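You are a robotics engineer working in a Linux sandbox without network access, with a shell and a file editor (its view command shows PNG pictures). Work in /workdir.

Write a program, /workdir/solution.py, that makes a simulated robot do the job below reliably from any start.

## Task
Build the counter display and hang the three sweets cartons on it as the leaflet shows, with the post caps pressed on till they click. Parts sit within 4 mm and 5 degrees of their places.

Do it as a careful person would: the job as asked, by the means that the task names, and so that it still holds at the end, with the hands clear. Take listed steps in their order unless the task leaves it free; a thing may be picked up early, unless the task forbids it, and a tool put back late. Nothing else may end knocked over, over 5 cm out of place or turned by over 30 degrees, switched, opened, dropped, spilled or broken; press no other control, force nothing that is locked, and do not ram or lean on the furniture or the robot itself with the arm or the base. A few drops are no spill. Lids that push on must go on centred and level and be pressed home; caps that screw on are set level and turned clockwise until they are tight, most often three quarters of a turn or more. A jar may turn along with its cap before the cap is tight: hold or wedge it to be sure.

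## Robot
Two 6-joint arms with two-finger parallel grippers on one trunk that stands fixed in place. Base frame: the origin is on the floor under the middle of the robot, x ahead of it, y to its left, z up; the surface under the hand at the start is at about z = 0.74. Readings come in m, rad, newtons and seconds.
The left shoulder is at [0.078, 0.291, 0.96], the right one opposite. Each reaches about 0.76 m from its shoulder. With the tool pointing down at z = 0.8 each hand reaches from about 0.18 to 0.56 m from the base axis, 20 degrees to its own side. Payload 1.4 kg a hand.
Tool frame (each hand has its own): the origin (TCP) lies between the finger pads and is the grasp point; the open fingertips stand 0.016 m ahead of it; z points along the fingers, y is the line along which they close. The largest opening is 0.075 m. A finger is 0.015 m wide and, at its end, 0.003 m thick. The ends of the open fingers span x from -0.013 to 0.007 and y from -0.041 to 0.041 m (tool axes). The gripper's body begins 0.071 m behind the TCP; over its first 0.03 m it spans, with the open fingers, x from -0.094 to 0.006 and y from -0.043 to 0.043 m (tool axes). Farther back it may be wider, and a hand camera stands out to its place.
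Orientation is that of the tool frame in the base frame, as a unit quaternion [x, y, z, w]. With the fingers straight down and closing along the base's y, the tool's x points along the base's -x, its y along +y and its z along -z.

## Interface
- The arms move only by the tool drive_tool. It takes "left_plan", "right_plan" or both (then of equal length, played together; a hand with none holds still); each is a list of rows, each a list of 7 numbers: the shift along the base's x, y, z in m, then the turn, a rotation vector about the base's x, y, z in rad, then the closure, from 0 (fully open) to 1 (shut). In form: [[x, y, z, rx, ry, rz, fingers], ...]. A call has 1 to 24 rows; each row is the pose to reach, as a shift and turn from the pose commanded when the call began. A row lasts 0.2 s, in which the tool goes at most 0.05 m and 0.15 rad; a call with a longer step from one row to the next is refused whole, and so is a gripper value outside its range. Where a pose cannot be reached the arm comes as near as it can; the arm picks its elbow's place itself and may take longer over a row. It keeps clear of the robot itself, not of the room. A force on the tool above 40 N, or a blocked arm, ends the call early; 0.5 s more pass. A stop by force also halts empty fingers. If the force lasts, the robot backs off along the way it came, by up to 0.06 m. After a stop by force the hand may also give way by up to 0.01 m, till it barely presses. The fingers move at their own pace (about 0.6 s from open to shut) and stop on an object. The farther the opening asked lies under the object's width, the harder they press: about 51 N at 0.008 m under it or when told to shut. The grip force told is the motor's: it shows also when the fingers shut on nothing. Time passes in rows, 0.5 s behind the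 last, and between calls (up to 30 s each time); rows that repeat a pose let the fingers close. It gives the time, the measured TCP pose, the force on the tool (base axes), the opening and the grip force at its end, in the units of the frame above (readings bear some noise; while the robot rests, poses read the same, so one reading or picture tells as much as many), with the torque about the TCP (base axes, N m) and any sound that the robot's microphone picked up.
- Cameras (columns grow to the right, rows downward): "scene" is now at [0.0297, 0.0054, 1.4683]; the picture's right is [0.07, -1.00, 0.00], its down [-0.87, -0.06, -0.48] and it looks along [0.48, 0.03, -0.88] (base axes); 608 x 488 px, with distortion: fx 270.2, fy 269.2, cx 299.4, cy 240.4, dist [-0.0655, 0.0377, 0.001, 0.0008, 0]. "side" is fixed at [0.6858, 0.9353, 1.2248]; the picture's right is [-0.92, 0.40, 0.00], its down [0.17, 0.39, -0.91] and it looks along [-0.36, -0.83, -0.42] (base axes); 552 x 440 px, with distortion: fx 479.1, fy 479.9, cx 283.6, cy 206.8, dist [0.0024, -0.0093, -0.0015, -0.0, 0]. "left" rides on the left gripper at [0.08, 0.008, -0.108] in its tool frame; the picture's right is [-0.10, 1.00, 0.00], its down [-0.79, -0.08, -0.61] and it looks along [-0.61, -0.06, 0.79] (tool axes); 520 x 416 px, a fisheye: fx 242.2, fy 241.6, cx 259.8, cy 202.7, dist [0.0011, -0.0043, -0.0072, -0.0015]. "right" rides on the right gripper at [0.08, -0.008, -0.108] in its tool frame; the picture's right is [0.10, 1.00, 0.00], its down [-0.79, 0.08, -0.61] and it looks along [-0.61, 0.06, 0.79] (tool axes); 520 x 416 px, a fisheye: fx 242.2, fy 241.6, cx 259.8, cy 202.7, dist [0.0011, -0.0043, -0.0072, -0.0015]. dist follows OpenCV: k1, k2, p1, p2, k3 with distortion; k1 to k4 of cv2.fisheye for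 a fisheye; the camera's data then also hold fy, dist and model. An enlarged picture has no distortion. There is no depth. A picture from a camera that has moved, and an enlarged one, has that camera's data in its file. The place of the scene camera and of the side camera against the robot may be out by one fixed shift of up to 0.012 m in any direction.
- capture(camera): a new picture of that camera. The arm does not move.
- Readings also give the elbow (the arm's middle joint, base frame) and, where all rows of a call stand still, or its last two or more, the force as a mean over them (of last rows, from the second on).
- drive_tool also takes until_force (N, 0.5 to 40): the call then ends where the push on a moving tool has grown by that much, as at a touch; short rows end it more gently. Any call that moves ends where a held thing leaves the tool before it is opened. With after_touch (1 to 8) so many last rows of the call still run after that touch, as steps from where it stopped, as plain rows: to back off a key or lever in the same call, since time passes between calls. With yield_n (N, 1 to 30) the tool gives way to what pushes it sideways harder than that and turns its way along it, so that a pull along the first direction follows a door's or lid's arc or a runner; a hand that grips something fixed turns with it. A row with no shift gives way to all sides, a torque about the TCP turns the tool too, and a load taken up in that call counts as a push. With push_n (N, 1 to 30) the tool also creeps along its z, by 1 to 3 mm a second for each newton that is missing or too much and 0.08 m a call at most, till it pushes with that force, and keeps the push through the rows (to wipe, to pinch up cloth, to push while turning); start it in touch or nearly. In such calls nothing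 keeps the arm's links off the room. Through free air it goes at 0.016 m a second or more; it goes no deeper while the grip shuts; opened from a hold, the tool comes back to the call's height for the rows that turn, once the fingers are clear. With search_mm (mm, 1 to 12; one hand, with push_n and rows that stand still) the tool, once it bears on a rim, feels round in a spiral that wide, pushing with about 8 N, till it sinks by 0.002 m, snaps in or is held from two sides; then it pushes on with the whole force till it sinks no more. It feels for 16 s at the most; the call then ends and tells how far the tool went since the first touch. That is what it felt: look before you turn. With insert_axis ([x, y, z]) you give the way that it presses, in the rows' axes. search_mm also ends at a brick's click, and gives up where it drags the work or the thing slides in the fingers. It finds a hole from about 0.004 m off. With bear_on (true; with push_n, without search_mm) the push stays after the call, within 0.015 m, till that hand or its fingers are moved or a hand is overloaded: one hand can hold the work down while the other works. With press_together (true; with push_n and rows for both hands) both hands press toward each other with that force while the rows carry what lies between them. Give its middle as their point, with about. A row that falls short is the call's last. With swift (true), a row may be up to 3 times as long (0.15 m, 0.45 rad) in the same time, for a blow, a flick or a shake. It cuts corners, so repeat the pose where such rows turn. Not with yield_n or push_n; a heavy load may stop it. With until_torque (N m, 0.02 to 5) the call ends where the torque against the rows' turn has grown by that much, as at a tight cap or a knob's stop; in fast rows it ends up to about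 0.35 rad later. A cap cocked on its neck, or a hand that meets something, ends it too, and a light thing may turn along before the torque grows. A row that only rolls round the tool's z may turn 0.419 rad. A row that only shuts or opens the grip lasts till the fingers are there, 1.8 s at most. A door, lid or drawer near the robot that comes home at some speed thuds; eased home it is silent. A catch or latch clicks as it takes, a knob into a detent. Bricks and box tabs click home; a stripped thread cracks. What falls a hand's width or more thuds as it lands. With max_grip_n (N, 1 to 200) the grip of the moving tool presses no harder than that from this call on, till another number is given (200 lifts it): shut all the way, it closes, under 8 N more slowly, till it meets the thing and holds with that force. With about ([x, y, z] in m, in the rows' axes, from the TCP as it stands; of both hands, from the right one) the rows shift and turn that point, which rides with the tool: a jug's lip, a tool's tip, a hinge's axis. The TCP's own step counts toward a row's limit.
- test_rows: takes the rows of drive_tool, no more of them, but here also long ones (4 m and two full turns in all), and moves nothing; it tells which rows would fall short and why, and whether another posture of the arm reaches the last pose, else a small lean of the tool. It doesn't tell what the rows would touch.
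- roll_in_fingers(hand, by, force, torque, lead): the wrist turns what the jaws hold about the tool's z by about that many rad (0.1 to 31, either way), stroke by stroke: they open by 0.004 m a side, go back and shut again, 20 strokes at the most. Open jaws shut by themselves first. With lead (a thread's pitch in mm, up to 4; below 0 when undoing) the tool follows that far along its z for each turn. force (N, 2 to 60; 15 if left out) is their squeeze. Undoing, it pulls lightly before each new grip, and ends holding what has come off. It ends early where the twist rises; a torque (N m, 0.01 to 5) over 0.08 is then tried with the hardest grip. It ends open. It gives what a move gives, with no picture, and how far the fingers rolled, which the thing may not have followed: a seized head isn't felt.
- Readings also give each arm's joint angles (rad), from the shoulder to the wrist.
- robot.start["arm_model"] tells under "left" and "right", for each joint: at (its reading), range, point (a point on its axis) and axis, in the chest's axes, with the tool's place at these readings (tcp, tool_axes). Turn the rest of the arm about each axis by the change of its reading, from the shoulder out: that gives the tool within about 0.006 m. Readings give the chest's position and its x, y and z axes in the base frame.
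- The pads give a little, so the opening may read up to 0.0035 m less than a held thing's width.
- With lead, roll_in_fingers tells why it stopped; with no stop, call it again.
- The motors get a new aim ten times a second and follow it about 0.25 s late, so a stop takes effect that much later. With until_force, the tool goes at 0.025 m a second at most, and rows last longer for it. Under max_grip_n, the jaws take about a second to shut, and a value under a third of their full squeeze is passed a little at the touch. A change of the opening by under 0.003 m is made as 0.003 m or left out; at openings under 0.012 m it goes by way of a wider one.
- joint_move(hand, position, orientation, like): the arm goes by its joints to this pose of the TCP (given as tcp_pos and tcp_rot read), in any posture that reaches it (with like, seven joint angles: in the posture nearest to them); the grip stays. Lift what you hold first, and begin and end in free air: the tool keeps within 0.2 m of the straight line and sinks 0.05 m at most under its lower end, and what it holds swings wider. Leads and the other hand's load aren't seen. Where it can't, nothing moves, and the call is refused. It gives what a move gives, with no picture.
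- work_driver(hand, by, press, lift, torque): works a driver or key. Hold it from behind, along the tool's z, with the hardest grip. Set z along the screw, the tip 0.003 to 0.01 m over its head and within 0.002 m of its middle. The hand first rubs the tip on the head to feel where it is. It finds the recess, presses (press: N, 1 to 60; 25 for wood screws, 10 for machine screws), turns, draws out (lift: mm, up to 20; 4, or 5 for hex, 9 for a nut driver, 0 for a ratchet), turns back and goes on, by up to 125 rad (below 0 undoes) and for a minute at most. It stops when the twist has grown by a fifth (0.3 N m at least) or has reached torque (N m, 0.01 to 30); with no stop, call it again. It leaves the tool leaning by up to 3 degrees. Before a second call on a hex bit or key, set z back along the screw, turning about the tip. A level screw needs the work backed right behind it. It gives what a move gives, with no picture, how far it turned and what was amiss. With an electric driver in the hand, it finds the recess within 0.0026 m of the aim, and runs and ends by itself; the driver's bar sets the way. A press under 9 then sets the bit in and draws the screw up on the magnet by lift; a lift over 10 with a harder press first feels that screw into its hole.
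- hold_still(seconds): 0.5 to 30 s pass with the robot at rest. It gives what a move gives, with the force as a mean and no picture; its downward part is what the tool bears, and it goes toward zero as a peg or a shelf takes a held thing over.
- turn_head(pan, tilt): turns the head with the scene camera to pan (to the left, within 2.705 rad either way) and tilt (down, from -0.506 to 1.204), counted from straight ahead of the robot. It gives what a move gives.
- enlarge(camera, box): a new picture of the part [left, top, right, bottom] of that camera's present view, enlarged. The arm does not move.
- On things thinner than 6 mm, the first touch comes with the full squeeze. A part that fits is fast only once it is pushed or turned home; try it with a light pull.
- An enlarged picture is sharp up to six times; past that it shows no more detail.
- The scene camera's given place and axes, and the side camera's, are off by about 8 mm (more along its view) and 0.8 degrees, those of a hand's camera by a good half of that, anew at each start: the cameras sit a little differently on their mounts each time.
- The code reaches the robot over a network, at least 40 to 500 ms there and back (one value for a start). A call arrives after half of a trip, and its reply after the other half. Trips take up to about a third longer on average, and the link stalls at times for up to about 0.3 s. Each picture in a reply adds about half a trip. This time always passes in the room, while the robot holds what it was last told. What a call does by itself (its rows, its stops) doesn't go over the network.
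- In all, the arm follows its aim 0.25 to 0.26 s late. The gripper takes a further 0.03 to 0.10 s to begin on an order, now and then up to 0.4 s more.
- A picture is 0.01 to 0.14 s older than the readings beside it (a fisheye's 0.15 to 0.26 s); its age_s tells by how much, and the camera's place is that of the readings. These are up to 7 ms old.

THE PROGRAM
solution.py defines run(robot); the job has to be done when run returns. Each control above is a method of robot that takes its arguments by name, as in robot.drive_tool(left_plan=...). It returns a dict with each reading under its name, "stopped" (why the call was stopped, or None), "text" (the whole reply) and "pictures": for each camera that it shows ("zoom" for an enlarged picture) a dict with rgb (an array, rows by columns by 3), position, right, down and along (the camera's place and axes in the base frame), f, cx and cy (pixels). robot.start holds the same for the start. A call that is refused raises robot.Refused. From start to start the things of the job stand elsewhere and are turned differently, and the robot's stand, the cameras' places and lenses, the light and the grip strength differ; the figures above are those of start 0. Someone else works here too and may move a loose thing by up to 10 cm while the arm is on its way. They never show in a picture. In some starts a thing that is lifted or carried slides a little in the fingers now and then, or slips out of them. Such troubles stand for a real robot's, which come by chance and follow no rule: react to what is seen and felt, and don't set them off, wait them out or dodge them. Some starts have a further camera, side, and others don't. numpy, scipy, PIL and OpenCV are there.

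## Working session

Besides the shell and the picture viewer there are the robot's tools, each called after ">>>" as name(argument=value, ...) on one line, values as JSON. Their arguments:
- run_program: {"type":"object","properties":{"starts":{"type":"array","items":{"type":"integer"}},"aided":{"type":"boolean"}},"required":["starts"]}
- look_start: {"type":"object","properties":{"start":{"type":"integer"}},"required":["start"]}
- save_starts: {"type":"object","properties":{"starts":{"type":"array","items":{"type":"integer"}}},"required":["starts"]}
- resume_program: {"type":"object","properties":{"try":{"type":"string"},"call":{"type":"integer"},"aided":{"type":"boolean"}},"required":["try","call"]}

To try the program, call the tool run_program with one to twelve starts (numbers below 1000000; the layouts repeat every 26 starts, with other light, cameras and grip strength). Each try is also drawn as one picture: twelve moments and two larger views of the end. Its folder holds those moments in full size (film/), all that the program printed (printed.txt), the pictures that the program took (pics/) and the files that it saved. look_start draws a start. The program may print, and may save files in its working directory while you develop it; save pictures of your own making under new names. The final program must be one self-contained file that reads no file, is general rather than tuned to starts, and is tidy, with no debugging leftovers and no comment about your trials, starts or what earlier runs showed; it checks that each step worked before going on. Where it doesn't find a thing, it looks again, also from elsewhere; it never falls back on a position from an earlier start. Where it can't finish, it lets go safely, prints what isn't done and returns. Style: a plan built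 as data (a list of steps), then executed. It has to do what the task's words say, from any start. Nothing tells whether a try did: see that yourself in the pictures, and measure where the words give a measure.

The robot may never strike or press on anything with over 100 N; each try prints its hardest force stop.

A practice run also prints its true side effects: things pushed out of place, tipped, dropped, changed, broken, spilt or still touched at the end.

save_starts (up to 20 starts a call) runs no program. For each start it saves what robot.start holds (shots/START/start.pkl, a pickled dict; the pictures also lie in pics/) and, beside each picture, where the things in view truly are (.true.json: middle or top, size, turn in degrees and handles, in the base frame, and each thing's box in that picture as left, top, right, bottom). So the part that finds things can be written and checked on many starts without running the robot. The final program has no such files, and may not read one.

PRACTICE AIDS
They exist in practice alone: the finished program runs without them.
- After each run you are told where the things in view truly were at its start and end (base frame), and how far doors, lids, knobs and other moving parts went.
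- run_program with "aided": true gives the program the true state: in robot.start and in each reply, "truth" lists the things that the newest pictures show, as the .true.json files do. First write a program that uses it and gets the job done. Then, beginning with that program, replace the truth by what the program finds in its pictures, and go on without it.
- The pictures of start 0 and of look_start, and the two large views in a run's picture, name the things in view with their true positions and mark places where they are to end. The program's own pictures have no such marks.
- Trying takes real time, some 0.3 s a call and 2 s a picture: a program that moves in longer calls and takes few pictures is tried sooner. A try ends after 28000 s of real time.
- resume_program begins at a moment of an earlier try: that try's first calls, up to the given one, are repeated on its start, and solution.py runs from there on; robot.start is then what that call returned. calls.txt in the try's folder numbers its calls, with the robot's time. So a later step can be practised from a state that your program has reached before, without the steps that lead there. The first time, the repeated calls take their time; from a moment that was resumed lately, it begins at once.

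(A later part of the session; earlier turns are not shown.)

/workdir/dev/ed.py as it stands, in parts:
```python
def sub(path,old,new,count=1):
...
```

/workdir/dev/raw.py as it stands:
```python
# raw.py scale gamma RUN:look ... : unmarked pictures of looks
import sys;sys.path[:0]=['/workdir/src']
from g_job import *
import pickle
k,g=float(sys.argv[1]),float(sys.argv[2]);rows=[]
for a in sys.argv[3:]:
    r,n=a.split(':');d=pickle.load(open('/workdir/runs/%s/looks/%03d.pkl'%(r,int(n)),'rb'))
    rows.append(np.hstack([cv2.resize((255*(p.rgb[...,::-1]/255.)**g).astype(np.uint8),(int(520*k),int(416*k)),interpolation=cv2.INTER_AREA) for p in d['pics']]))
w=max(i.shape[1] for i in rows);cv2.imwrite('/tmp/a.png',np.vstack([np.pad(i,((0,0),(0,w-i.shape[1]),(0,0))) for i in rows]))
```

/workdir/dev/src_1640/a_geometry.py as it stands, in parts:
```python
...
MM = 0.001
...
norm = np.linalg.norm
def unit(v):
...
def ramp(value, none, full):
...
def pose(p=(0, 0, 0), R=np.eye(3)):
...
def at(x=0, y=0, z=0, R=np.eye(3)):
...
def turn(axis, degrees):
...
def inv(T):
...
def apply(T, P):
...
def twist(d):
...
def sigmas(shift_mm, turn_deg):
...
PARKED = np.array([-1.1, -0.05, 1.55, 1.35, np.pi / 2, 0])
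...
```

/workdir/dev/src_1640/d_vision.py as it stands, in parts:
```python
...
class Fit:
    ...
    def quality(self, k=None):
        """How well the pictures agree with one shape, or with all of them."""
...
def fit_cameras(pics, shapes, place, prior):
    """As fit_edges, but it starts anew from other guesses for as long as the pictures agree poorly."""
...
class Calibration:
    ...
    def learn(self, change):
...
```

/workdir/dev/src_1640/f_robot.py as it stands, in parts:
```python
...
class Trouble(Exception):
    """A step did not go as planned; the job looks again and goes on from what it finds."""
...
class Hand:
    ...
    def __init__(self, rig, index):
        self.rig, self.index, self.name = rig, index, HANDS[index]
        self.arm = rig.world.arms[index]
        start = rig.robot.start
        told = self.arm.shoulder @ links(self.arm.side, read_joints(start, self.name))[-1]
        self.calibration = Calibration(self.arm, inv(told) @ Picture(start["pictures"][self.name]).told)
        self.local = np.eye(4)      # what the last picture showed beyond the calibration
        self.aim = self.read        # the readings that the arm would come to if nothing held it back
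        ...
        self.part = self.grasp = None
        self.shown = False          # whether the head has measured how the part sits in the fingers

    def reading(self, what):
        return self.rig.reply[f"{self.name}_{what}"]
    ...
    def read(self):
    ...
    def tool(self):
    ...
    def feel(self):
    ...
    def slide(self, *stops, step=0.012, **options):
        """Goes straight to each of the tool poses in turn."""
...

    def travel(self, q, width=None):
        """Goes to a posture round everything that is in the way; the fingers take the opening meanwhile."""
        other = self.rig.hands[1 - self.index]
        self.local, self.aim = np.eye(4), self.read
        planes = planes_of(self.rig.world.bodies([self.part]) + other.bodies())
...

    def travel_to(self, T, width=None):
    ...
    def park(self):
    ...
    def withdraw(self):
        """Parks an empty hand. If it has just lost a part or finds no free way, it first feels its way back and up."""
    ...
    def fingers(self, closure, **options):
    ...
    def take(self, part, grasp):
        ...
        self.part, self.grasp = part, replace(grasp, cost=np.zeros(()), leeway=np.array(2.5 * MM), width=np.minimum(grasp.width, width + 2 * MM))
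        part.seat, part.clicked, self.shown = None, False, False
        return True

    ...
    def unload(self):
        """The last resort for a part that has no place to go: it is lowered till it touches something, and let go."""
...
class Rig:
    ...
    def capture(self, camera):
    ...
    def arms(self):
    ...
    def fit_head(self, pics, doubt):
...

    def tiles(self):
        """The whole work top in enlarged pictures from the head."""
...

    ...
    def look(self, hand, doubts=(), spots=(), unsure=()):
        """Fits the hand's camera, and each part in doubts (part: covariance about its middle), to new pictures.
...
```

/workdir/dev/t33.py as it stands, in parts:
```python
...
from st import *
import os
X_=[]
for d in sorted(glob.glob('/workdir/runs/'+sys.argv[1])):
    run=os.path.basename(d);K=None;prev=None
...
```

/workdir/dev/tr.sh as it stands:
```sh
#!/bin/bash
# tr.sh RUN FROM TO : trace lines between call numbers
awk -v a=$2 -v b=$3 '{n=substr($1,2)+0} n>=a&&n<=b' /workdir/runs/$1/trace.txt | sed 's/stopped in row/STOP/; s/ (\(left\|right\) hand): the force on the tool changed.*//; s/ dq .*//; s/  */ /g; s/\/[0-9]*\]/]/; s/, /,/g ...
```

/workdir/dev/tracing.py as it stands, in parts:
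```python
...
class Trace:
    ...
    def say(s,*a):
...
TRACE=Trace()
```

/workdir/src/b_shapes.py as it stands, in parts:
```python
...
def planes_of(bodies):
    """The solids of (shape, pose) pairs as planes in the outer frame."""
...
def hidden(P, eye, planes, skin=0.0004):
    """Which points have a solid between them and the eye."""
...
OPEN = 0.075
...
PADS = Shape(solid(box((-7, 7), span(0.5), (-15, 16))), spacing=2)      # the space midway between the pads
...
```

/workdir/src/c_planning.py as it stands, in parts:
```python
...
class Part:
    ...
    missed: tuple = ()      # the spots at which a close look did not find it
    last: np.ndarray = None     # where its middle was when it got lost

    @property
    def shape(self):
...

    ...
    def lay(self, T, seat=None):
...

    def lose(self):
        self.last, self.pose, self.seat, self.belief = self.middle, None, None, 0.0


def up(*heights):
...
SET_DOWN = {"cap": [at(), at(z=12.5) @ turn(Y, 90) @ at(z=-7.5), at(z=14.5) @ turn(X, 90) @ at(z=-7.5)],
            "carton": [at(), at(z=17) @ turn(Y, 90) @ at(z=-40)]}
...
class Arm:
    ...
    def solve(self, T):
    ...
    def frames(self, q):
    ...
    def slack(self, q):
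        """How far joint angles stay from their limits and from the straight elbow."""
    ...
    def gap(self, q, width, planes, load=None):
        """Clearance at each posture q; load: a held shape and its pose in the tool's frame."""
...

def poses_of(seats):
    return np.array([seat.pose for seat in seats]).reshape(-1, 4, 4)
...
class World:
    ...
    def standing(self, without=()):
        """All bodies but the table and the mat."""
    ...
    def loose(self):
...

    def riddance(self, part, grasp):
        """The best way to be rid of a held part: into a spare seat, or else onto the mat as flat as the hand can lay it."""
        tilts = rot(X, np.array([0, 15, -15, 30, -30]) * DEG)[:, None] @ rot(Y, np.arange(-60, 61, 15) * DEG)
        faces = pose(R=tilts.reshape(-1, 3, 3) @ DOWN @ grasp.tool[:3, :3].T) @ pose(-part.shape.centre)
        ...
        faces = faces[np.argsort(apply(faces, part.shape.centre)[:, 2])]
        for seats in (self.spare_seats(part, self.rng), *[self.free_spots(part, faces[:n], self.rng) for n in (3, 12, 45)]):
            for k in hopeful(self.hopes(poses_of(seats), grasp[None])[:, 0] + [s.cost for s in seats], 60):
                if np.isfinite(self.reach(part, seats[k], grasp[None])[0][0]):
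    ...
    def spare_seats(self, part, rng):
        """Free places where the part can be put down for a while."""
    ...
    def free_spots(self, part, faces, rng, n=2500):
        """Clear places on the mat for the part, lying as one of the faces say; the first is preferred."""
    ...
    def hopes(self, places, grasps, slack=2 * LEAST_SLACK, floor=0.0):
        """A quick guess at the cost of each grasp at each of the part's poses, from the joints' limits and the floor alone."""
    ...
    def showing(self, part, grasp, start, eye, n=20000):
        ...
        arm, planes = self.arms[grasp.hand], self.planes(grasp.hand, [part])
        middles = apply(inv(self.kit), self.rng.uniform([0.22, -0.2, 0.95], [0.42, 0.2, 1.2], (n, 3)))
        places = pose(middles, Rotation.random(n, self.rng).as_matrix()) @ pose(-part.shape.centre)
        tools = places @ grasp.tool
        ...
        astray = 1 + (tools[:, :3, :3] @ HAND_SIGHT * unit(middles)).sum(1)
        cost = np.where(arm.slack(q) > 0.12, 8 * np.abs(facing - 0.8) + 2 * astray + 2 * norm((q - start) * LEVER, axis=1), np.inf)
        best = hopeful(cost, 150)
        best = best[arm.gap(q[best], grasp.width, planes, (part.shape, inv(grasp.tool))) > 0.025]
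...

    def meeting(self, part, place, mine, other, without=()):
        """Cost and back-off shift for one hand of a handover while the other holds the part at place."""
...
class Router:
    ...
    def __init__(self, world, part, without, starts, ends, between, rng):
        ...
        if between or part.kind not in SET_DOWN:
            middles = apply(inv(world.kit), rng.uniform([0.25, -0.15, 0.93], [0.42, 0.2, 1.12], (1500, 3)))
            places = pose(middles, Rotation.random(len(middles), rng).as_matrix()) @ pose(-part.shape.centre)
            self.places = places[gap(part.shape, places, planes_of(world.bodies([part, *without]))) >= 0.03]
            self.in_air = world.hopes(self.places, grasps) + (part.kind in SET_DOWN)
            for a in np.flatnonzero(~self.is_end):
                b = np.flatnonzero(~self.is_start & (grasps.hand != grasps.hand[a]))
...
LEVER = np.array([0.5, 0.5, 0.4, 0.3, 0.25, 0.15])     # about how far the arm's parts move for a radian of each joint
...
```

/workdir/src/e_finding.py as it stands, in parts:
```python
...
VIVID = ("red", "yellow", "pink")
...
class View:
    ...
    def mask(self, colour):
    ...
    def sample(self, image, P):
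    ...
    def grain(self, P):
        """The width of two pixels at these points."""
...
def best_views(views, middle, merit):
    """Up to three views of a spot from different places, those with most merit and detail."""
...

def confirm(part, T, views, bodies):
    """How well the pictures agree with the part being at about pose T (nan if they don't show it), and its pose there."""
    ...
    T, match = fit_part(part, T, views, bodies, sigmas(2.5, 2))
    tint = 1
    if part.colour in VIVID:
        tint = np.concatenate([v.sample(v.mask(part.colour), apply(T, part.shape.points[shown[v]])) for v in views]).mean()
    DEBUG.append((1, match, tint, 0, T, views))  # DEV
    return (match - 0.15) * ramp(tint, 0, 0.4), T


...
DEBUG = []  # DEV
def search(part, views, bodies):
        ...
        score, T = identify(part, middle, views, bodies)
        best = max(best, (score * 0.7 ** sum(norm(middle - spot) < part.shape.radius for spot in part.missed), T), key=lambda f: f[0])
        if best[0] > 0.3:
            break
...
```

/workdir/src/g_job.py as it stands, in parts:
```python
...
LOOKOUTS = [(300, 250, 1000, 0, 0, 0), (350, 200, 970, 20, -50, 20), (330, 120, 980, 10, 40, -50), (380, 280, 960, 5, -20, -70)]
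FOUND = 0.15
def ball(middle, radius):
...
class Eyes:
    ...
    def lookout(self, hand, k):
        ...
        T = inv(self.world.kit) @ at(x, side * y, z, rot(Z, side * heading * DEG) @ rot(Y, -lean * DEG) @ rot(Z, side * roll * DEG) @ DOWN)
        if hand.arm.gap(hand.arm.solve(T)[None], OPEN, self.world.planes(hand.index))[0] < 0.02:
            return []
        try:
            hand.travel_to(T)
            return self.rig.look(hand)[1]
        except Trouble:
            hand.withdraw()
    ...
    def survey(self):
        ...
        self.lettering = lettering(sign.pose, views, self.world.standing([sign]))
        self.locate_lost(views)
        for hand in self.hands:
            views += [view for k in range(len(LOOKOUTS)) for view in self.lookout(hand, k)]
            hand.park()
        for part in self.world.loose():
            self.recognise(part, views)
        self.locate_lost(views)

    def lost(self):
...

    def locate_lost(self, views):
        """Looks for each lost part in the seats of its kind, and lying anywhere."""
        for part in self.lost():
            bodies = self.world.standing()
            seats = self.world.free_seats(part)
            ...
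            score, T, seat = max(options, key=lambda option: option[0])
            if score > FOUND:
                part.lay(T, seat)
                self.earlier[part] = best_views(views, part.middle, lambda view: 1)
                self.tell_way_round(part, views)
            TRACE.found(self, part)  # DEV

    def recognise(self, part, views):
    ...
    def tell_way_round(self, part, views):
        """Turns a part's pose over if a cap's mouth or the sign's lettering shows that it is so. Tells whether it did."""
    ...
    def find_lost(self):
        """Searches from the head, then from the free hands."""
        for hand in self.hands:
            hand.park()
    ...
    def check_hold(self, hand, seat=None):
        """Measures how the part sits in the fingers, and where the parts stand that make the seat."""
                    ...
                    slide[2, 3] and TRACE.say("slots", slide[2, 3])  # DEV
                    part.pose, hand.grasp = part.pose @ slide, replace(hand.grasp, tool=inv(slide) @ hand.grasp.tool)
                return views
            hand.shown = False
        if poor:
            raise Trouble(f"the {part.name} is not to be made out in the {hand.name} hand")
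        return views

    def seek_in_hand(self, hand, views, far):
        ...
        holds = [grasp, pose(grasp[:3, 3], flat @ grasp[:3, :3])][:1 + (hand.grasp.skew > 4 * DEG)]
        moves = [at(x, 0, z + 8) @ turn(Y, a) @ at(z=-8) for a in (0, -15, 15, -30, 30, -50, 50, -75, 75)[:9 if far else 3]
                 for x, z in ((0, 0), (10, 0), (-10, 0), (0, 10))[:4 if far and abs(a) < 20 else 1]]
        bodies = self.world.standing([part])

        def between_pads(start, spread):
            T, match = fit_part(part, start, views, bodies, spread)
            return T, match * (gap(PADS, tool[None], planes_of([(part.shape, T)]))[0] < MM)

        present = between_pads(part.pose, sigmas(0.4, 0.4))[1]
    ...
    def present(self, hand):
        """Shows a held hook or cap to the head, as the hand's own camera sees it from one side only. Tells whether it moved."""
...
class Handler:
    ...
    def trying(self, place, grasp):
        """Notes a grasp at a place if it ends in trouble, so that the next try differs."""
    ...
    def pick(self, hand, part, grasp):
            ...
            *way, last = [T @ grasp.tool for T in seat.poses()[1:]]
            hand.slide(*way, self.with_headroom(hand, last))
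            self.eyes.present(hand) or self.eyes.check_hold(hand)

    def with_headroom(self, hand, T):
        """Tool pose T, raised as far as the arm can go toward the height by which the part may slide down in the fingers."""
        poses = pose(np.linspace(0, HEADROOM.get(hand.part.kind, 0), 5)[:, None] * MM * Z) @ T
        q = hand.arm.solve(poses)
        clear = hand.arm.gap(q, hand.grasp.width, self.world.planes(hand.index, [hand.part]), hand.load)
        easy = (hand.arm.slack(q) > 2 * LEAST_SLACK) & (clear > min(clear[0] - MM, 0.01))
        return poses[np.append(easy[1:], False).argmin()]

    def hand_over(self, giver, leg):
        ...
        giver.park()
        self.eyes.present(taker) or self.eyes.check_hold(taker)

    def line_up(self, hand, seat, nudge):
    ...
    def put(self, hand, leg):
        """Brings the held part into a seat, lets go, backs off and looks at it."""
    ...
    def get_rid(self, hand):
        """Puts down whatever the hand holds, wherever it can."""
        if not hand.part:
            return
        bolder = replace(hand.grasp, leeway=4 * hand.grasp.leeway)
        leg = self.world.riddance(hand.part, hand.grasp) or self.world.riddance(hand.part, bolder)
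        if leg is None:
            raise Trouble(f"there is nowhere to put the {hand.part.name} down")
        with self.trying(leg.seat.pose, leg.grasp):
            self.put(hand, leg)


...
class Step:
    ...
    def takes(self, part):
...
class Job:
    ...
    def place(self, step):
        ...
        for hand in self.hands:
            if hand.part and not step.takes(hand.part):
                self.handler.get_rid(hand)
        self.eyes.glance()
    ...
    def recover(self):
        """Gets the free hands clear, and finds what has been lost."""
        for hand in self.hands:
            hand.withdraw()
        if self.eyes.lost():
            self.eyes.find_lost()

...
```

```bash
cd /workdir; rm -rf dev/src_1830; cp -r src dev/src_1830; cat dev/ed.py; PYTHONPATH=dev python3 - <<'E'
from ed import sub
# ---- planning
sub('src/c_planning.py','''    def lose(self):
        self.last, self.pose, self.seat, self.belief = self.middle, None, None, 0.0
''','''    def lose(self):
        self.last = self.middle if self.last is None else self.last
        self.pose, self.seat, self.belief = None, None, 0.0
''')
sub('src/c_planning.py','''    last: np.ndarray = None     # where its middle was when it got lost
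''','''    last: np.ndarray = None     # where its middle was when it first got lost since it was last taken
''')
sub('src/c_planning.py','''def poses_of(seats):''','''def exposure(P):
    """A cost for holding a part at these points: from over the table's edge or the display, it would fall badly."""
    return 3 * ramp(P[:, 0], -0.1, -0.22) + ramp(P[:, 0], -0.07, -0.02) * ramp(np.abs(P[:, 1]), 0.22, 0.16) + 2 * P[:, 2]


def poses_of(seats):''')
sub('src/c_planning.py','''    def riddance(self, part, grasp):
        """The best way to be rid of a held part: into a spare seat, or else onto the mat as flat as the hand can lay it."""
''','''    def riddance(self, part, grasp, blind):
        """The best way to be rid of a held part: into a spare seat, or else onto the mat as flat as the hand can lay it."""
''')
sub('src/c_planning.py','''        for seats in (self.spare_seats(part, self.rng), *[self.free_spots(part, faces[:n], self.rng) for n in (3, 12, 45)]):
''','''        for seats in [self.spare_seats(part, self.rng)] * (not blind) + [self.free_spots(part, faces[:n], self.rng) for n in (3, 12, 45)]:
''')
sub('src/c_planning.py','''        middles = apply(inv(self.kit), self.rng.uniform([0.22, -0.2, 0.95], [0.42, 0.2, 1.2], (n, 3)))
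''','''        middles = apply(inv(self.kit), self.rng.uniform([0.22, -0.22, 0.92], [0.45, 0.22, 1.17], (n, 3)))
''')
sub('src/c_planning.py','''        cost = np.where(arm.slack(q) > 0.12, 8 * np.abs(facing - 0.8) + 2 * astray + 2 * norm((q - start) * LEVER, axis=1), np.inf)
''','''        cost = 8 * np.abs(facing - 0.8) + 2 * astray + 2 * norm((q - start) * LEVER, axis=1) + exposure(middles) / 2
        cost[arm.slack(q) < 0.12] = np.inf
''')
sub('src/c_planning.py','''    def meeting(self, part, place, mine, other, without=()):''','''    def vantage(self, hand, mount, points, odds, n=20000):
        """The posture from which a hand's camera best sees the points, going by their odds; and how well it does."""
        arm, planes = self.arms[hand], self.planes(hand)
        R = Rotation.random(n, self.rng).as_matrix()
        R = R[R[:, 2, 2] < -0.45]
        aims = points[self.rng.choice(len(points), len(R), p=odds / odds.sum())]
        cameras = pose(aims - R[..., 2] * self.rng.uniform(0.22, 0.4, (len(R), 1)), R)
        q = arm.solve(cameras @ inv(mount))
        cameras, q = (a[arm.slack(q) > 0.12] for a in (cameras, q))
        seen = apply(inv(cameras), points)
        worth = odds * ramp(unit(seen)[..., 2], 0.65, 0.85) * ramp(norm(seen, axis=2), 0.55, 0.25)
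        best = np.argsort(-worth.sum(1))[:400]
        best = self.rng.permutation(best[arm.gap(q[best], OPEN, planes) > 0.025])[:40]
        merits = [worth[k] @ ~hidden(points, cameras[k, :3, 3], planes_of(self.standing() + arm.bodies(q[k], OPEN))) for k in best]
        return (q[best[np.argmax(merits)]], max(merits)) if merits else (PARKED, 0)

    def meeting(self, part, place, mine, other, without=()):''')
sub('src/c_planning.py','''rng.uniform([0.25, -0.15, 0.93], [0.42, 0.2, 1.12], (1500, 3)))''','''rng.uniform([0.25, -0.15, 0.93], [0.44, 0.2, 1.12], (1500, 3)))''')
sub('src/c_planning.py','''            self.in_air = world.hopes(self.places, grasps) + (part.kind in SET_DOWN)
''','''            self.in_air = world.hopes(self.places, grasps) + (part.kind in SET_DOWN) + exposure(apply(self.places, part.shape.centre))[:, None] / 4
''')
# ---- robot
sub('src/f_robot.py','''        self.shown = False          # whether the head has measured how the part sits in the fingers
''','''        self.shown = False          # whether the head has measured how the part sits in the fingers
        self.baffled = 0            # how many looks in a row have not made it out
''')
sub('src/f_robot.py','''    def travel(self, q, width=None):
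        """Goes to a posture round everything that is in the way; the fingers take the opening meanwhile."""
        other = self.rig.hands[1 - self.index]
''','''    def lift_clear(self):
        """Raises a held part that stands in something, or lets it go if the arm can't. Tells whether there was need."""
        if not self.part:
            return False
        poses = pose(np.arange(0, 150, 5)[:, None] * MM * Z) @ self.tool
        clear = gap(self.part.shape, poses @ inv(self.grasp.tool), planes_of(self.rig.world.bodies([self.part])))
        if clear[0] > -MM:
            return False
        q = self.arm.solve(poses)
        room = self.arm.gap(q, self.reading("width"), self.rig.world.planes(self.index, [self.part]))
        within = np.logical_and.accumulate((self.arm.slack(q) > 0) & (room > min(room[0], 0) - 2 * MM))
        clear = np.where(within, clear.clip(None, 0.015), -1)
        TRACE.say("lift clear", 5 * clear.argmax(), clear[[0, clear.argmax()]])  # DEV
        if clear.max() < MM or self.slide(poses[clear.argmax()], until_force=15):
            name = self.part.name
            self.unload()
            raise Trouble(f"the {name} does not lift clear")
        return True

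    def travel(self, q, width=None):
        """Goes to a posture round everything that is in the way; the fingers take the opening meanwhile."""
        other = self.rig.hands[1 - self.index]
        self.lift_clear()
''')
sub('src/f_robot.py','''        part.seat, part.clicked, self.shown = None, False, False
''','''        part.seat, part.last, part.clicked, self.shown, self.baffled = None, None, False, False, 0
''')
sub('src/f_robot.py','''    def tiles(self):''','''    def follow_kit(self):
        """Moves the kit frame along if the kit has been pushed over the table."""
        pic, (shapes, poses) = self.capture("scene"), zip(*self.world.bodies(self.world.loose()), *self.arms())
        still, moved = (fit_cameras([pic], shapes, lambda x: ([twist(x) @ self.head], np.array(poses)), np.diag(spread**2))
                        for spread in (sigmas(0.5, 0.05), sigmas((25, 25, 0.1), (0.01, 0.01, 3))))
        TRACE.say("kit", "%.2f %.2f" % (still.quality(), moved.quality()), (moved.x / sigmas(1, 1)).round(1))  # DEV
        if moved.quality() > max(0.44, still.quality() + 0.12):
            before = self.head
            self.head = twist(moved.x) @ before
            self.fit_head(self.tiles(), sigmas((2, 2, 0.1), (0.01, 0.01, 0.3)))
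            self.world.kit = self.world.kit @ before @ inv(self.head)
            for hand in self.hands:
                hand.calibration.told_base = self.head @ inv(before) @ hand.calibration.told_base
                hand.calibration.learn(0)

    def tiles(self):''')
# ---- job
sub('src/g_job.py','''        if hand.arm.gap(hand.arm.solve(T)[None], OPEN, self.world.planes(hand.index))[0] < 0.02:
            return []
        try:
            hand.travel_to(T)
            return self.rig.look(hand)[1]
''','''        q = hand.arm.solve(T)
        return self.look_from(hand, q) if hand.arm.gap(q[None], OPEN, self.world.planes(hand.index))[0] > 0.02 else []

    def look_from(self, hand, q, spots=()):
        self.hands[1 - hand.index].park()
        try:
            hand.travel(q)
            return self.rig.look(hand, spots=spots)[1]
''')
sub('src/g_job.py','''    def locate_lost(self, views):
        """Looks for each lost part in the seats of its kind, and lying anywhere."""
        for part in self.lost():
''','''    def locate_lost(self, views, enough=FOUND):
        """Looks for each lost part in the seats of its kind, and lying anywhere. Gives the poses that are too doubtful."""
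        hunches = {}
        for part in self.lost():
''')
sub('src/g_job.py','''            if score > FOUND:
                part.lay(T, seat)
                self.earlier[part] = best_views(views, part.middle, lambda view: 1)
                self.tell_way_round(part, views)
            TRACE.found(self, part)  # DEV
''','''            if score > (FOUND if seat else enough):
                part.lay(T, seat)
                self.earlier[part] = best_views(views, part.middle, lambda view: 1)
                self.tell_way_round(part, views)
            elif score > FOUND:
                hunches[part] = T
                TRACE.say("hunch", round(score, 2), (1000 * apply(T, part.shape.centre)).round())  # DEV
            TRACE.found(self, part)  # DEV
        return hunches
''')
sub('src/g_job.py','''        """Searches from the head, then from the free hands."""
''','''        """Searches from the head, then from the free hands. A doubtful find is taken only when no better one turns up."""
''')
sub('src/g_job.py','''        self.locate_lost(views)
        for hand in self.hands if not any(hand.part for hand in self.hands) else ():
            for k in range(len(LOOKOUTS)):
                if self.lost():
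                    views += self.lookout(hand, k)
                    self.locate_lost(views)
            hand.park()
''','''        for _ in range(0 if any(hand.part for hand in self.hands) else 5):
            hunches = self.locate_lost(views, 2 * FOUND)
            if self.lost():
                views += self.look_for(part := self.world.rng.choice(self.lost()), hunches.get(part), views)
        self.locate_lost(views)

    def look_for(self, part, hunch, views):
        """Looks from a hand at where a lost part is likeliest: at a hunch, or near its last place and not yet well seen."""
        points, bodies = np.mgrid[-250:230:24, -540:540:24, 16:17].reshape(3, -1).T * MM, self.world.standing()
        odds = 0.03 + (0 * points[:, 0] if part.last is None else np.exp(-(norm((points - part.last)[:, :2], axis=1) / 0.14) ** 2))
        spot = None if hunch is None else apply(hunch, part.shape.centre)
        if hunch is not None:
            odds += np.exp(-(norm((points - spot)[:, :2], axis=1) / 0.05) ** 2) * 0.03 / part.shape.radius * odds.sum() / 10
        for view in views:
            odds *= 1 - 0.75 * view.clear(points, bodies) * ramp(view.grain(points), 0.3 * part.shape.radius, 0.08 * part.shape.radius)
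        odds *= (planes_of(bodies) @ np.insert(points, 3, 1, axis=1).T).max(1).min(0) > 0
        (q, merit), hand = max(((self.world.vantage(hand.index, hand.calibration.mount, points, odds), hand) for hand in self.hands),
                               key=lambda option: option[0][1])
        TRACE.say("look for", part.name, hand.name, round(merit / odds.sum(), 2), (1000 * points[odds.argmax()]).round(), (1000 * hand.arm.frames(q)[-1][:3, 3]).round())  # DEV
        return self.look_from(hand, q, [ball(points[odds.argmax()], max(0.08, part.shape.radius))])
''')
sub('src/g_job.py','''                    part.pose, hand.grasp = part.pose @ slide, replace(hand.grasp, tool=inv(slide) @ hand.grasp.tool)
                return views
            hand.shown = False
        if poor:
            raise''','''                    part.pose, hand.grasp = part.pose @ slide, replace(hand.grasp, tool=inv(slide) @ hand.grasp.tool)
                break
            hand.shown = False
        hand.baffled = hand.baffled + 1 if poor else 0
        if poor:
            raise''')
sub('src/g_job.py','''        moves = [at(x, 0, z + 8) @ turn(Y, a) @ at(z=-8) for a in (0, -15, 15, -30, 30, -50, 50, -75, 75)[:9 if far else 3]
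                 for x, z in ((0, 0), (10, 0), (-10, 0), (0, 10))[:4 if far and abs(a) < 20 else 1]]
''','''        shifts = [(0, 0), (10, 0), (-10, 0), (0, 10), *np.outer((-20, -30, -40), tool[2, [0, 2]])]
        moves = [at(x, 0, z + 8) @ turn(Y, a) @ at(z=-8) for a in (0, -15, 15, -30, 30, -50, 50, -75, 75)[:9 if far else 3]
                 for x, z in shifts[:7 if far and abs(a) < 20 else 1]]
''')
sub('src/g_job.py','''            return T, match * (gap(PADS, tool[None], planes_of([(part.shape, T)]))[0] < MM)
''','''            return T, match * (gap(PADS, tool[None], planes_of([(part.shape, T)]))[0] < MM) * ramp(tint(part, T, views, bodies), 0, 0.6)
''')
sub('src/g_job.py','''            hand.slide(*way, self.with_headroom(hand, last))
            self.eyes.present(hand) or self.eyes.check_hold(hand)
''','''            hand.slide(*way, self.with_headroom(hand, last))
            self.eyes.present(hand) or self.secure(hand)

    def secure(self, hand):
        """Sees to it that a held part is known, and clear of its seat even if it has slid down in the fingers."""
        for _ in range(3):
            self.eyes.check_hold(hand)
            if not hand.lift_clear():
                break
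''')
sub('src/g_job.py','''        """Puts down whatever the hand holds, wherever it can."""
        if not hand.part:
            return
        bolder = replace(hand.grasp, leeway=4 * hand.grasp.leeway)
        leg = self.world.riddance(hand.part, hand.grasp) or self.world.riddance(hand.part, bolder)
        if leg is None:
            raise Trouble(f"there is nowhere to put the {hand.part.name} down")
        with self.trying(leg.seat.pose, leg.grasp):
            self.put(hand, leg)
''','''        """Puts down whatever the hand holds, wherever it can. A part that is not to be made out is set on the mat by feel."""
        if not hand.part:
            return
        bolder, blind = replace(hand.grasp, leeway=4 * hand.grasp.leeway), hand.baffled > 2
        leg = self.world.riddance(hand.part, hand.grasp, blind) or self.world.riddance(hand.part, bolder, blind)
        if leg is None:
            raise Trouble(f"there is nowhere to put the {hand.part.name} down")
        with self.trying(leg.seat.pose, leg.grasp):
            if blind:
                self.hands[1 - hand.index].park()
                hand.travel_to(self.with_headroom(hand, leg.seat.poses()[-1] @ hand.grasp.tool))
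                hand.unload()
            else:
                self.put(hand, leg)
''')
sub('src/g_job.py','''            if hand.part and not step.takes(hand.part):
''','''            if hand.part and (hand.baffled > 2 or not step.takes(hand.part)):
''')
sub('src/g_job.py','''        """Gets the free hands clear, and finds what has been lost."""
        for hand in self.hands:
            hand.withdraw()
        if self.eyes.lost():
''','''        """Gets the free hands clear, looks at the kit and at what is held, and finds what has been lost."""
        for hand in self.hands:
            hand.withdraw()
        self.rig.follow_kit()
        for hand in self.hands:
            if hand.part and not hand.baffled:
                hand.shown = False
                self.handler.secure(hand)
                hand.shown = False
        if self.eyes.lost():
''')
sub('src/e_finding.py','''def confirm(part, T, views, bodies):''','''def tint(part, T, views, bodies):
    """How much of what the views show of a part at pose T has its colour, if that is a vivid one."""
    P = apply(T, part.shape.points)
    found = [v.sample(v.mask(part.colour), P[v.clear(P, bodies)]) for v in views if part.colour in VIVID]
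    return np.concatenate([[1], *found]).mean()


def confirm(part, T, views, bodies):''')
sub('src/e_finding.py','''    tint = 1
    if part.colour in VIVID:
        tint = np.concatenate([v.sample(v.mask(part.colour), apply(T, part.shape.points[shown[v]])) for v in views]).mean()
    DEBUG.append((1, match, tint, 0, T, views))  # DEV
    return (match - 0.15) * ramp(tint, 0, 0.4), T
''','''    DEBUG.append((1, match, 1, 0, T, views))  # DEV
    return (match - 0.15) * ramp(tint(part, T, views, bodies), 0, 0.4), T
''')
sub('src/e_finding.py','''        best = max(best, (score * 0.7 ** sum(norm(middle - spot) < part.shape.radius for spot in part.missed), T), key=lambda f: f[0])
''','''        score *= 0.7 ** sum(norm(middle - spot) < part.shape.radius for spot in part.missed)
        score *= 1 if part.last is None else 0.6 + 0.4 * ramp(norm((middle - part.last)[:2]), 0.4, 0.25)
        best = max(best, (score, T), key=lambda f: f[0])
''')
E
cat dev/main_resume.py; grep -n "def ramp" -A3 src/a_geometry.py
```

```text
def sub(path,old,new,count=1):
    path='/workdir/src/'+path if '/' not in path else path
    s=open(path).read();assert s.count(old)>=1,(path,old);open(path,'w').write(s.replace(old,new,count))
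import sys; sys.path[:0]=['/workdir/src','/workdir/dev']
from g_job import *
def run(robot):
    path,last,*lost=open('/workdir/dev/resume.txt').read().split()
    job=TRACE.load(robot,'/workdir/runs/'+path);Eyes.survey=lambda self:None
    job.world.grasps={kind: all_grasps(kind) for kind in PINCHES}
    for p in job.world.parts:
        if p.kind in lost: p.lose()
    job.plan=PLAN[:int(last)];job.execute();job.leave()
33:def ramp(value, none, full):
34-    return np.clip((value - none) / (full - none), 0, 1)
35-
36-
```

```bash
cd /workdir; PYTHONPATH=dev python3 - <<'E'
from ed import sub
sub('src/f_robot.py','''        poses = pose(np.arange(0, 150, 5)[:, None] * MM * Z) @ self.tool
''','''        poses = pose(np.arange(0, 250, 5)[:, None] * MM * Z) @ self.tool
''')
sub('src/f_robot.py','''        if clear[0] > -MM:
            return False
''','''        if clear[0] > 2 * MM:
            return False
''')
sub('src/f_robot.py','''        clear = np.where(within, clear.clip(None, 0.015), -1)
        TRACE.say("lift clear", 5 * clear.argmax(), clear[[0, clear.argmax()]])  # DEV
        if clear.max() < MM or self.slide(poses[clear.argmax()], until_force=15):
            name = self.part.name
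            self.unload()
            raise Trouble(f"the {name} does not lift clear")
        return True
''','''        best = np.where(within, clear.clip(None, 0.015).round(3), -1).argmax()
        TRACE.say("lift clear", 5 * best, clear[[0, best]])  # DEV
        if clear[best] < -2 * MM or best and self.slide(poses[best], until_force=15):
            name = self.part.name
            self.unload()
            raise Trouble(f"the {name} does not lift clear")
        return best > 0
''')
sub('src/f_robot.py','''or lets it go if the arm can't. Tells whether there was need."""''','''or lets it go if the arm can't. Tells whether it moved."""''')
sub('src/g_job.py','''            self.eyes.present(hand) or self.secure(hand)
''','''            self.secure(hand)
''')
sub('src/g_job.py','''        """Sees to it that a held part is known, and clear of its seat even if it has slid down in the fingers."""
        for _ in range(3):
''','''        """Measures how a part is held, and gets it clear of its seat even if it has slid down in the fingers."""
        for _ in range(0 if self.eyes.present(hand) else 3):
''')
sub('src/g_job.py','''        self.eyes.present(taker) or self.eyes.check_hold(taker)
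''','''        self.secure(taker)
''')
sub('src/g_job.py','''            if hand.part and not hand.baffled:
                hand.shown = False
                self.handler.secure(hand)
                hand.shown = False
''','''            hand.shown = False
            if hand.part and not hand.baffled:
                with contextlib.suppress(Trouble):
                    self.handler.secure(hand)
''')
sub('src/g_job.py','hand.baffled > 2','hand.baffled > 1')
sub('src/g_job.py','hand.baffled > 2','hand.baffled > 1')
sub('src/g_job.py','''        self.locate_lost(views)

    def look_for''','''        self.locate_lost(views)
        for hand in self.hands:
            hand.park()

    def look_for''')
sub('dev/main_resume.py','''    for p in job.world.parts:
''','''    for h in job.hands: h.baffled=0
    for p in job.world.parts:
''')
E
grep -n "STATE" runs/028_start302/trace.txt runs/028_start306/trace.txt runs/028_start311/trace.txt | cut -c1-100; sed -n 60,70p dev/tracing.py | cut -c1-300; cat dev/t12.py | head -20 | cut -c1-200
```

```text
runs/028_start302/trace.txt:37:[29 50/87] STATE 0 call 29
runs/028_start302/trace.txt:68:[60 99/167] STATE 1 call 60
runs/028_start302/trace.txt:95:[92 136/238] STATE 2 call 92
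runs/028_start302/trace.txt:140:[144 225/399] STATE 3 call 144
runs/028_start306/trace.txt:37:[29 46/104] STATE 0 call 29
runs/028_start306/trace.txt:203:[231 314/613] STATE 1 call 231
runs/028_start311/trace.txt:40:[29 55/110] STATE 0 call 29
runs/028_start311/trace.txt:69:[61 102/181] STATE 1 call 61
runs/028_start311/trace.txt:95:[92 131/243] STATE 2 call 92
runs/028_start311/trace.txt:136:[142 198/371] STATE 3 call 142
runs/028_start311/trace.txt:163:[176 239/444] STATE 4 call 176
runs/028_start311/trace.txt:194:[205 278/509] STATE 5 call 205
runs/028_start311/trace.txt:252:[261 346/642] STATE 6 call 261
runs/028_start311/trace.txt:283:[290 380/707] STATE 7 call 290
runs/028_start311/trace.txt:320:[336 435/821] STATE 8 call 336
runs/028_start311/trace.txt:374:[381 502/947] STATE 9 call 381
runs/028_start311/trace.txt:391:[396 518/975] STATE 10 call 396
runs/028_start311/trace.txt:437:[434 578/1096] STATE 11 call 434
runs/028_start311/trace.txt:456:[451 597/1127] STATE 12 call 451
    def load(s,robot,path):
        job,s.K,s.n=pickle.load(open(path,'rb'));job.rig.robot=robot;job.rig.reply=robot.start;return job
TRACE=Trace()
# refit saved looks (first doubted part only) with variants; compare with truth
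from st import *
import d_vision,tracing
CROWDED=d_vision.crowded
def load(f):
    d=pickle.load(open(f,'rb'))
    for p in d['pics']: p.smooth=cv2.GaussianBlur(np.sqrt(p.rgb.astype(np.float32)+4),(0,0),.7)
    return d
def refit(d):
    kind=d['kinds'][0];shape=SHAPES[kind];T0=d['poses'][0]
    others=[(SHAPES[k].bare(),T) for k,T,s,c in d['world'] if T is not None and norm(T-d['found'][0])>1e-6]+hand_bodies(d['tool'],d['width'])
    others=[(s.bare(),T) for s,T in others]
    C=pose(shape.centre);T0=d['found'][0]
    place=lambda x:(d['cameras'],np.array([T0@C@twist(x)@inv(C)]+[T for s,T in others]))
    fit=fit_edges(d['pics'],[shape]+[s for s,T in others],place,d['doubts'][0])
    return place(fit.x)[1][0],fit.quality(0)
def err(d,T):
    kind=d['kinds'][0];c=apply(T,SHAPES[kind].centre)
    ts=[t for t in d['truth'] if tracing.NAMES[kind] in t['name'] and 'tilt' in t]
    if not ts: return None
```

```bash
cd /workdir; PYTHONPATH=dev python3 - <<'E'
from ed import sub
sub('dev/main_resume.py','''    path,last,*lost=open('/workdir/dev/resume.txt').read().split()
''','''    import os
    path,last,*lost=[l for l in open('/workdir/dev/resume.txt') if os.getcwd().split('_')[-1]+'/' in l][0].split()
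''')
sub('dev/main_resume.py','''        if p.kind in lost: p.lose()
''','''        if p.kind in lost:
            p.lose()
            if lost[1:]: p.last=np.array(lost[1:],float)*MM
''')
E
printf '028_start306/state_0.pkl 1\n028_start311/state_12.pkl 13\n028_start302/state_3.pkl 4 notched 42 63 330\n' > dev/resume.txt; cp dev/main_resume.py solution.py
```

```text
(no output)
```

>>> resume_program(try="028_start302", call=162, aided=true)

```text
start 302: the program ran to its end; ended at 1252 s after 311 calls; force stops 0; side effects: none; picture: runs/029_start302/film.png
truly, at the start (base frame, m): grooved post middle [0.51, -0.2, 0.874], turned -90.0 degrees; grooved post middle [0.51, -0.29, 0.874], turned -90.0 degrees; plain pegboard middle [0.385, 0.345, 0.784], turned -90.0 degrees; notched pegboard middle [0.475, 0.345, 0.791], turned -90.0 degrees; header sign middle [0.295, 0.345, 0.774], turned -90.0 degrees; display hook middle [0.388, -0.19, 0.781], turned -90.0 degrees; red sweets carton middle [0.267, -0.027, 0.797], turned 176.0 degrees; display hook middle [0.388, -0.26, 0.781], turned -90.0 degrees; yellow sweets carton middle [0.32, -0.496, 0.757], turned 156.0 degrees; display hook middle [0.388, -0.33, 0.781], turned -90.0 degrees; pink sweets carton middle [0.242, -0.3, 0.797], turned -114.0 degrees; post cap middle [0.285, 0.184, 0.757], turned -16.0 degrees; post cap middle [0.55, -0.148, 0.757], turned 148.0 degrees; stand board middle [0.385, 0.03, 0.769], turned -90.0 degrees; stand foot middle [0.415, 0.03, 0.771], turned -90.0 degrees
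truly, at the end (base frame, m): grooved post middle [0.44, 0.15, 0.884], turned -90.0 degrees; grooved post middle [0.44, -0.09, 0.884], turned -90.0 degrees; plain pegboard middle [0.44, 0.029, 0.829], turned 90.0 degrees; notched pegboard middle [0.463, 0.06, 0.801], turned -96.0 degrees; header sign middle [0.295, 0.345, 0.774], turned -90.0 degrees; display hook middle [0.387, -0.19, 0.781], turned -90.0 degrees; red sweets carton middle [0.267, -0.027, 0.797], turned 176.0 degrees; display hook middle [0.387, -0.26, 0.781], turned -90.0 degrees; yellow sweets carton middle [0.32, -0.496, 0.757], turned 156.0 degrees; display hook middle [0.388, -0.33, 0.781], turned -90.0 degrees; pink sweets carton middle [0.242, -0.3, 0.797], turned -114.0 degrees; post cap middle [0.285, 0.184, 0.757], turned -16.0 degrees; post cap middle [0.55, -0.148, 0.757], turned 148.0 degrees
Setback: the notched pegboard is not where it was.
Setback: no notched is to be found.
Setback: no notched is to be found.
Setback: no notched is to be found.
Setback: the notched pegboard is not where it was.
```

>>> resume_program(try="028_start306", call=29, aided=true)

```text
start 306: the program ran to its end; ended at 84 s after 33 calls; force stops 0; side effects: none; picture: runs/030_start306/film.png
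truly, at the start (base frame, m): grooved post middle [0.56, -0.2, 0.874], turned -90.0 degrees; grooved post middle [0.56, -0.29, 0.874], turned -90.0 degrees; plain pegboard middle [0.435, 0.345, 0.784], turned -90.0 degrees; notched pegboard middle [0.525, 0.345, 0.791], turned -90.0 degrees; header sign middle [0.345, 0.345, 0.774], turned -90.0 degrees; display hook middle [0.438, -0.19, 0.781], turned -90.0 degrees; red sweets carton middle [0.279, -0.095, 0.797], turned 93.0 degrees; display hook middle [0.438, -0.26, 0.781], turned -90.0 degrees; yellow sweets carton middle [0.42, -0.376, 0.797], turned -5.0 degrees; display hook middle [0.438, -0.33, 0.781], turned -90.0 degrees; pink sweets carton middle [0.523, -0.382, 0.797], turned 2.0 degrees; post cap middle [0.358, 0.014, 0.757], turned 77.0 degrees; post cap middle [0.295, -0.35, 0.757], turned 145.0 degrees; stand board middle [0.435, 0.03, 0.769], turned -90.0 degrees; stand foot middle [0.465, 0.03, 0.771], turned -90.0 degrees
truly, at the end (base frame, m): grooved post middle [0.49, 0.15, 0.884], turned -90.0 degrees; grooved post middle [0.56, -0.29, 0.874], turned -90.0 degrees; plain pegboard middle [0.435, 0.345, 0.784], turned -90.0 degrees; notched pegboard middle [0.525, 0.345, 0.791], turned -90.0 degrees; header sign middle [0.345, 0.345, 0.774], turned -90.0 degrees; display hook middle [0.438, -0.19, 0.781], turned -90.0 degrees; red sweets carton middle [0.279, -0.095, 0.797], turned 93.0 degrees; display hook middle [0.438, -0.26, 0.781], turned -90.0 degrees; yellow sweets carton middle [0.42, -0.376, 0.797], turned -5.0 degrees; display hook middle [0.438, -0.33, 0.781], turned -90.0 degrees; pink sweets carton middle [0.523, -0.382, 0.797], turned 2.0 degrees; post cap middle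 [0.358, 0.014, 0.757], turned 77.0 degrees; post cap middle [0.295, -0.35, 0.757], turned 145.0 degrees
```

```bash
cd /workdir; dev/tr.sh 030_start306 29 70 170 | grep -v "miss\|MEM" | sed -n 2,14p; echo;  dev/tr.sh 029_start302 140 230 170 | grep -v "miss\|MEM" | head -42
```

```text
[30 0] leg post 0.8 right at [-5.0,0.0,127.0] z [0.97,0.0,-0.26] w24 -> socket 0 [25.0,120.0,10.0]
[34 52] look001 r m0.69/317 cam[-2.1 0.1 5.8 0.1 0.6 0.2] | post q0.73 d[0.2 -0.0 0.1 0.0 0.0 -0.3] ERR[0.2,-0.0,0.1] yaw-0 tilt 0/0
[35 55] drive right 7 {'until_force': 12} F [-0.2,0.4,1.0] w 0.037 0.0 
[37 57] drive right 1 {'max_grip_n': 50.0} F [0.3,-0.1,1.4] w 0.0237 50.9 
[41 60] look002 r m0.63/266 cam[0.2 -1.2 -0.7 -0.3 0.3 -0.1] | post q0.48 d[-1.0 -0.4 7.5 -0.4 -0.2 -0.1] ERR[-0.1,0.1,59.7] yaw0 tilt 1/1
[41 60] slots -0.06
[41 60] lift clear 15 [0.0002 0.0152]
[42 61] drive right 2 {'until_force': 15} F [1.2,0.4,-1.4] w 0.0237 50.7 
[45 61] look003 r m0.73/307 cam[1.0 -0.5 -0.7 -0.1 0.3 0.0] | post q0.71 d[0.0 -0.1 0.1 -0.1 0.3 -0.4] ERR[-0.3,-0.4,-0.5] yaw0 tilt 3/4
[45 61] leg post 0.4 right at [-3.0,0.0,180.0] z [0.97,0.01,-0.26] w24 -> socket 0 [25.0,120.0,10.0]
[48 65] look004 r m0.70/108 cam[1.0 0.5 -2.4 -0.1 0.5 0.0] | post q0.69 d[0.1 0.0 -0.1 0.1 -0.2 -0.2] ERR[0.1,-0.5,2.2] yaw-0 tilt 2/1 | foot qnan d[0.0 0.0 0.0 0.0 0.0 0
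[52 68] look005 r m0.69/122 cam[0.6 0.1 -1.3 -0.2 0.4 -0.1] | post q0.67 d[0.0 -0.0 -0.0 -0.0 0.0 -0.1] ERR[0.2,-0.1,0.1] yaw-0 tilt 0/0 | foot qnan d[0.0 0.0 0.0 0.0 0.0
[53 70] probe 11.1

[144 0] STATE 3 call 144
[153 0] found notched pegboard None v1.00 m0.13(t0) v0.62 m0.31(t90) v0.63 m0.30(t90)
[153 0] look for notched pegboard right 0.5 [62. 60. 16.] [139. -46. 158.]
[158 280] look002 r m0.56/400 cam[2.9 -0.4 0.2 0.1 -0.1 -0.1]
[158 280] found notched pegboard None v0.62 m0.31(t90) v0.63 m0.30(t90) v0.45 m0.32(t91)
[158 280] look for notched pegboard left 0.33 [158. 156. 16.] [-141. 184. 150.]
[164 299] look004 l m0.65/417 cam[-1.2 -0.0 0.5 0.3 0.1 -0.1]
[164 299] found notched pegboard None v1.00 m0.16(t3) v0.62 m0.31(t90) v0.63 m0.30(t90)
[164 299] look for notched pegboard right 0.29 [-106. 60. 16.] [-68. 12. 177.]
[170 321] look006 r m0.58/443 cam[0.1 -0.7 -0.9 -0.0 -0.1 0.0]
[170 321] found notched pegboard [31.0,-1.0,158.0] ERR[-16.7,-31.2,106.3] yaw6 tilt 2/0 v1.00 m0.31(t2) v1.00 m0.09(t4) v0.62 m0.31(t90)
[172 343] sits notched pegboard [ 6.1 -0.7 0.8 -1.6 0.7 -0.5]
[173 343] leg notched pegboard 0.7 right at [-9.0,35.0,87.0] z [0.98,0.0,-0.17] w49 -> grooves notched [25.0,0.0,115.0]
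[178 351] look008 r m0.35/312 cam[-0.9 0.1 1.4 0.2 -0.0 -0.1] | notched q0.08 d[1.7 -2.3 -2.8 1.5 0.7 0.7] ERR[-16.7,-31.2,106.3] yaw6 tilt 2/0
[181 351] look009 r m0.43/249 cam[-0.7 0.1 1.2 0.2 -0.0 -0.0] | notched q0.21 d[-8.2 -4.3 -14.4 3.4 -3.9 -1.7] ERR[-16.7,-31.2,106.3] yaw6 tilt 2/0
[181 351] TROUBLE the notched pegboard is not where it was 
[184 361] kit 0.57 0.56 [0.5 0.1 0. 0. 0. 0.1]
[192 361] found notched pegboard None v1.00 m0.14(t0) v0.47 m0.32(t73) v0.47 m0.30(t75)
[192 361] look for notched pegboard left 0.55 [62. 60. 16.] [ 44. 192. 129.]
[196 376] look011 l m0.58/449 cam[0.4 -1.5 -0.6 -0.1 -0.2 0.1]
[196 376] found notched pegboard None v1.00 m0.07(t1) v1.00 m0.05(t3) v0.45 m0.26(t78)
[196 376] look for notched pegboard left 0.51 [ 62. 108. 16.] [ 87. 210. 136.]
[200 387] look013 l m0.58/516 cam[0.3 -1.8 1.4 -0.1 0.4 0.1]
[200 387] found notched pegboard None v1.00 m0.16(t5) v0.42 m0.31(t98) v1.00 m0.05(t3)
[200 387] look for notched pegboard left 0.41 [ 62. 132. 16.] [ 92. 197. 150.]
[204 400] look015 l m0.61/492 cam[-0.7 0.7 -0.4 -0.0 -0.1 -0.1]
[204 400] found notched pegboard None v1.00 m0.15(t1) v1.00 m0.05(t3) v0.24 m0.31(t86)
[204 400] look for notched pegboard left 0.31 [110. 156. 16.] [-121. 476. 157.]
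[209 420] look017 l m0.62/314 cam[1.5 0.2 0.8 -0.2 -0.0 0.2]
[209 420] found notched pegboard None v1.00 m0.17(t2) v1.00 m0.15(t1) v0.24 m0.31(t86)
[209 420] look for notched pegboard left 0.41 [110. 156. 16.] [ 31. 226. 86.]
[213 439] look019 l m0.59/635 cam[0.4 -0.1 -0.2 -0.2 -0.1 0.1]
[213 439] found notched pegboard None v1.00 m0.21(t2) v1.00 m0.15(t1) v0.24 m0.31(t86)
[223 457] found notched pegboard None v1.00 m0.15(t5) v0.39 m0.30(t159) v0.40 m0.30(t158)
[223 457] look for notched pegboard right 0.54 [62. 60. 16.] [ 23. -13. 198.]
[228 478] look022 r m0.64/391 cam[-0.0 -1.2 -1.2 -0.1 -0.2 0.1]
[228 478] found notched pegboard None v1.00 m0.24(t4) v1.00 m0.11(t2) v0.39 m0.30(t159)
[228 478] look for notched pegboard left 0.22 [-106. 60. 16.] [-202. 31. 92.]
```

```bash
cd /workdir/dev; ls ../runs/029_start302/looks/*.pkl | head -12 | sed 's/.*\///' | tr '\n' ' '; python3 raw.py 0.7 0.8 029_start302:2 029_start302:11 029_start302:13 029_start302:19; python3 - <<'E'
import cv2,numpy as np
a=cv2.imread('/tmp/a.png');print(a.shape)
E
```

```text
002.pkl 004.pkl 006.pkl 008.pkl 009.pkl 011.pkl 013.pkl 015.pkl 017.pkl 019.pkl 022.pkl 024.pkl (1164, 1092, 3)
```

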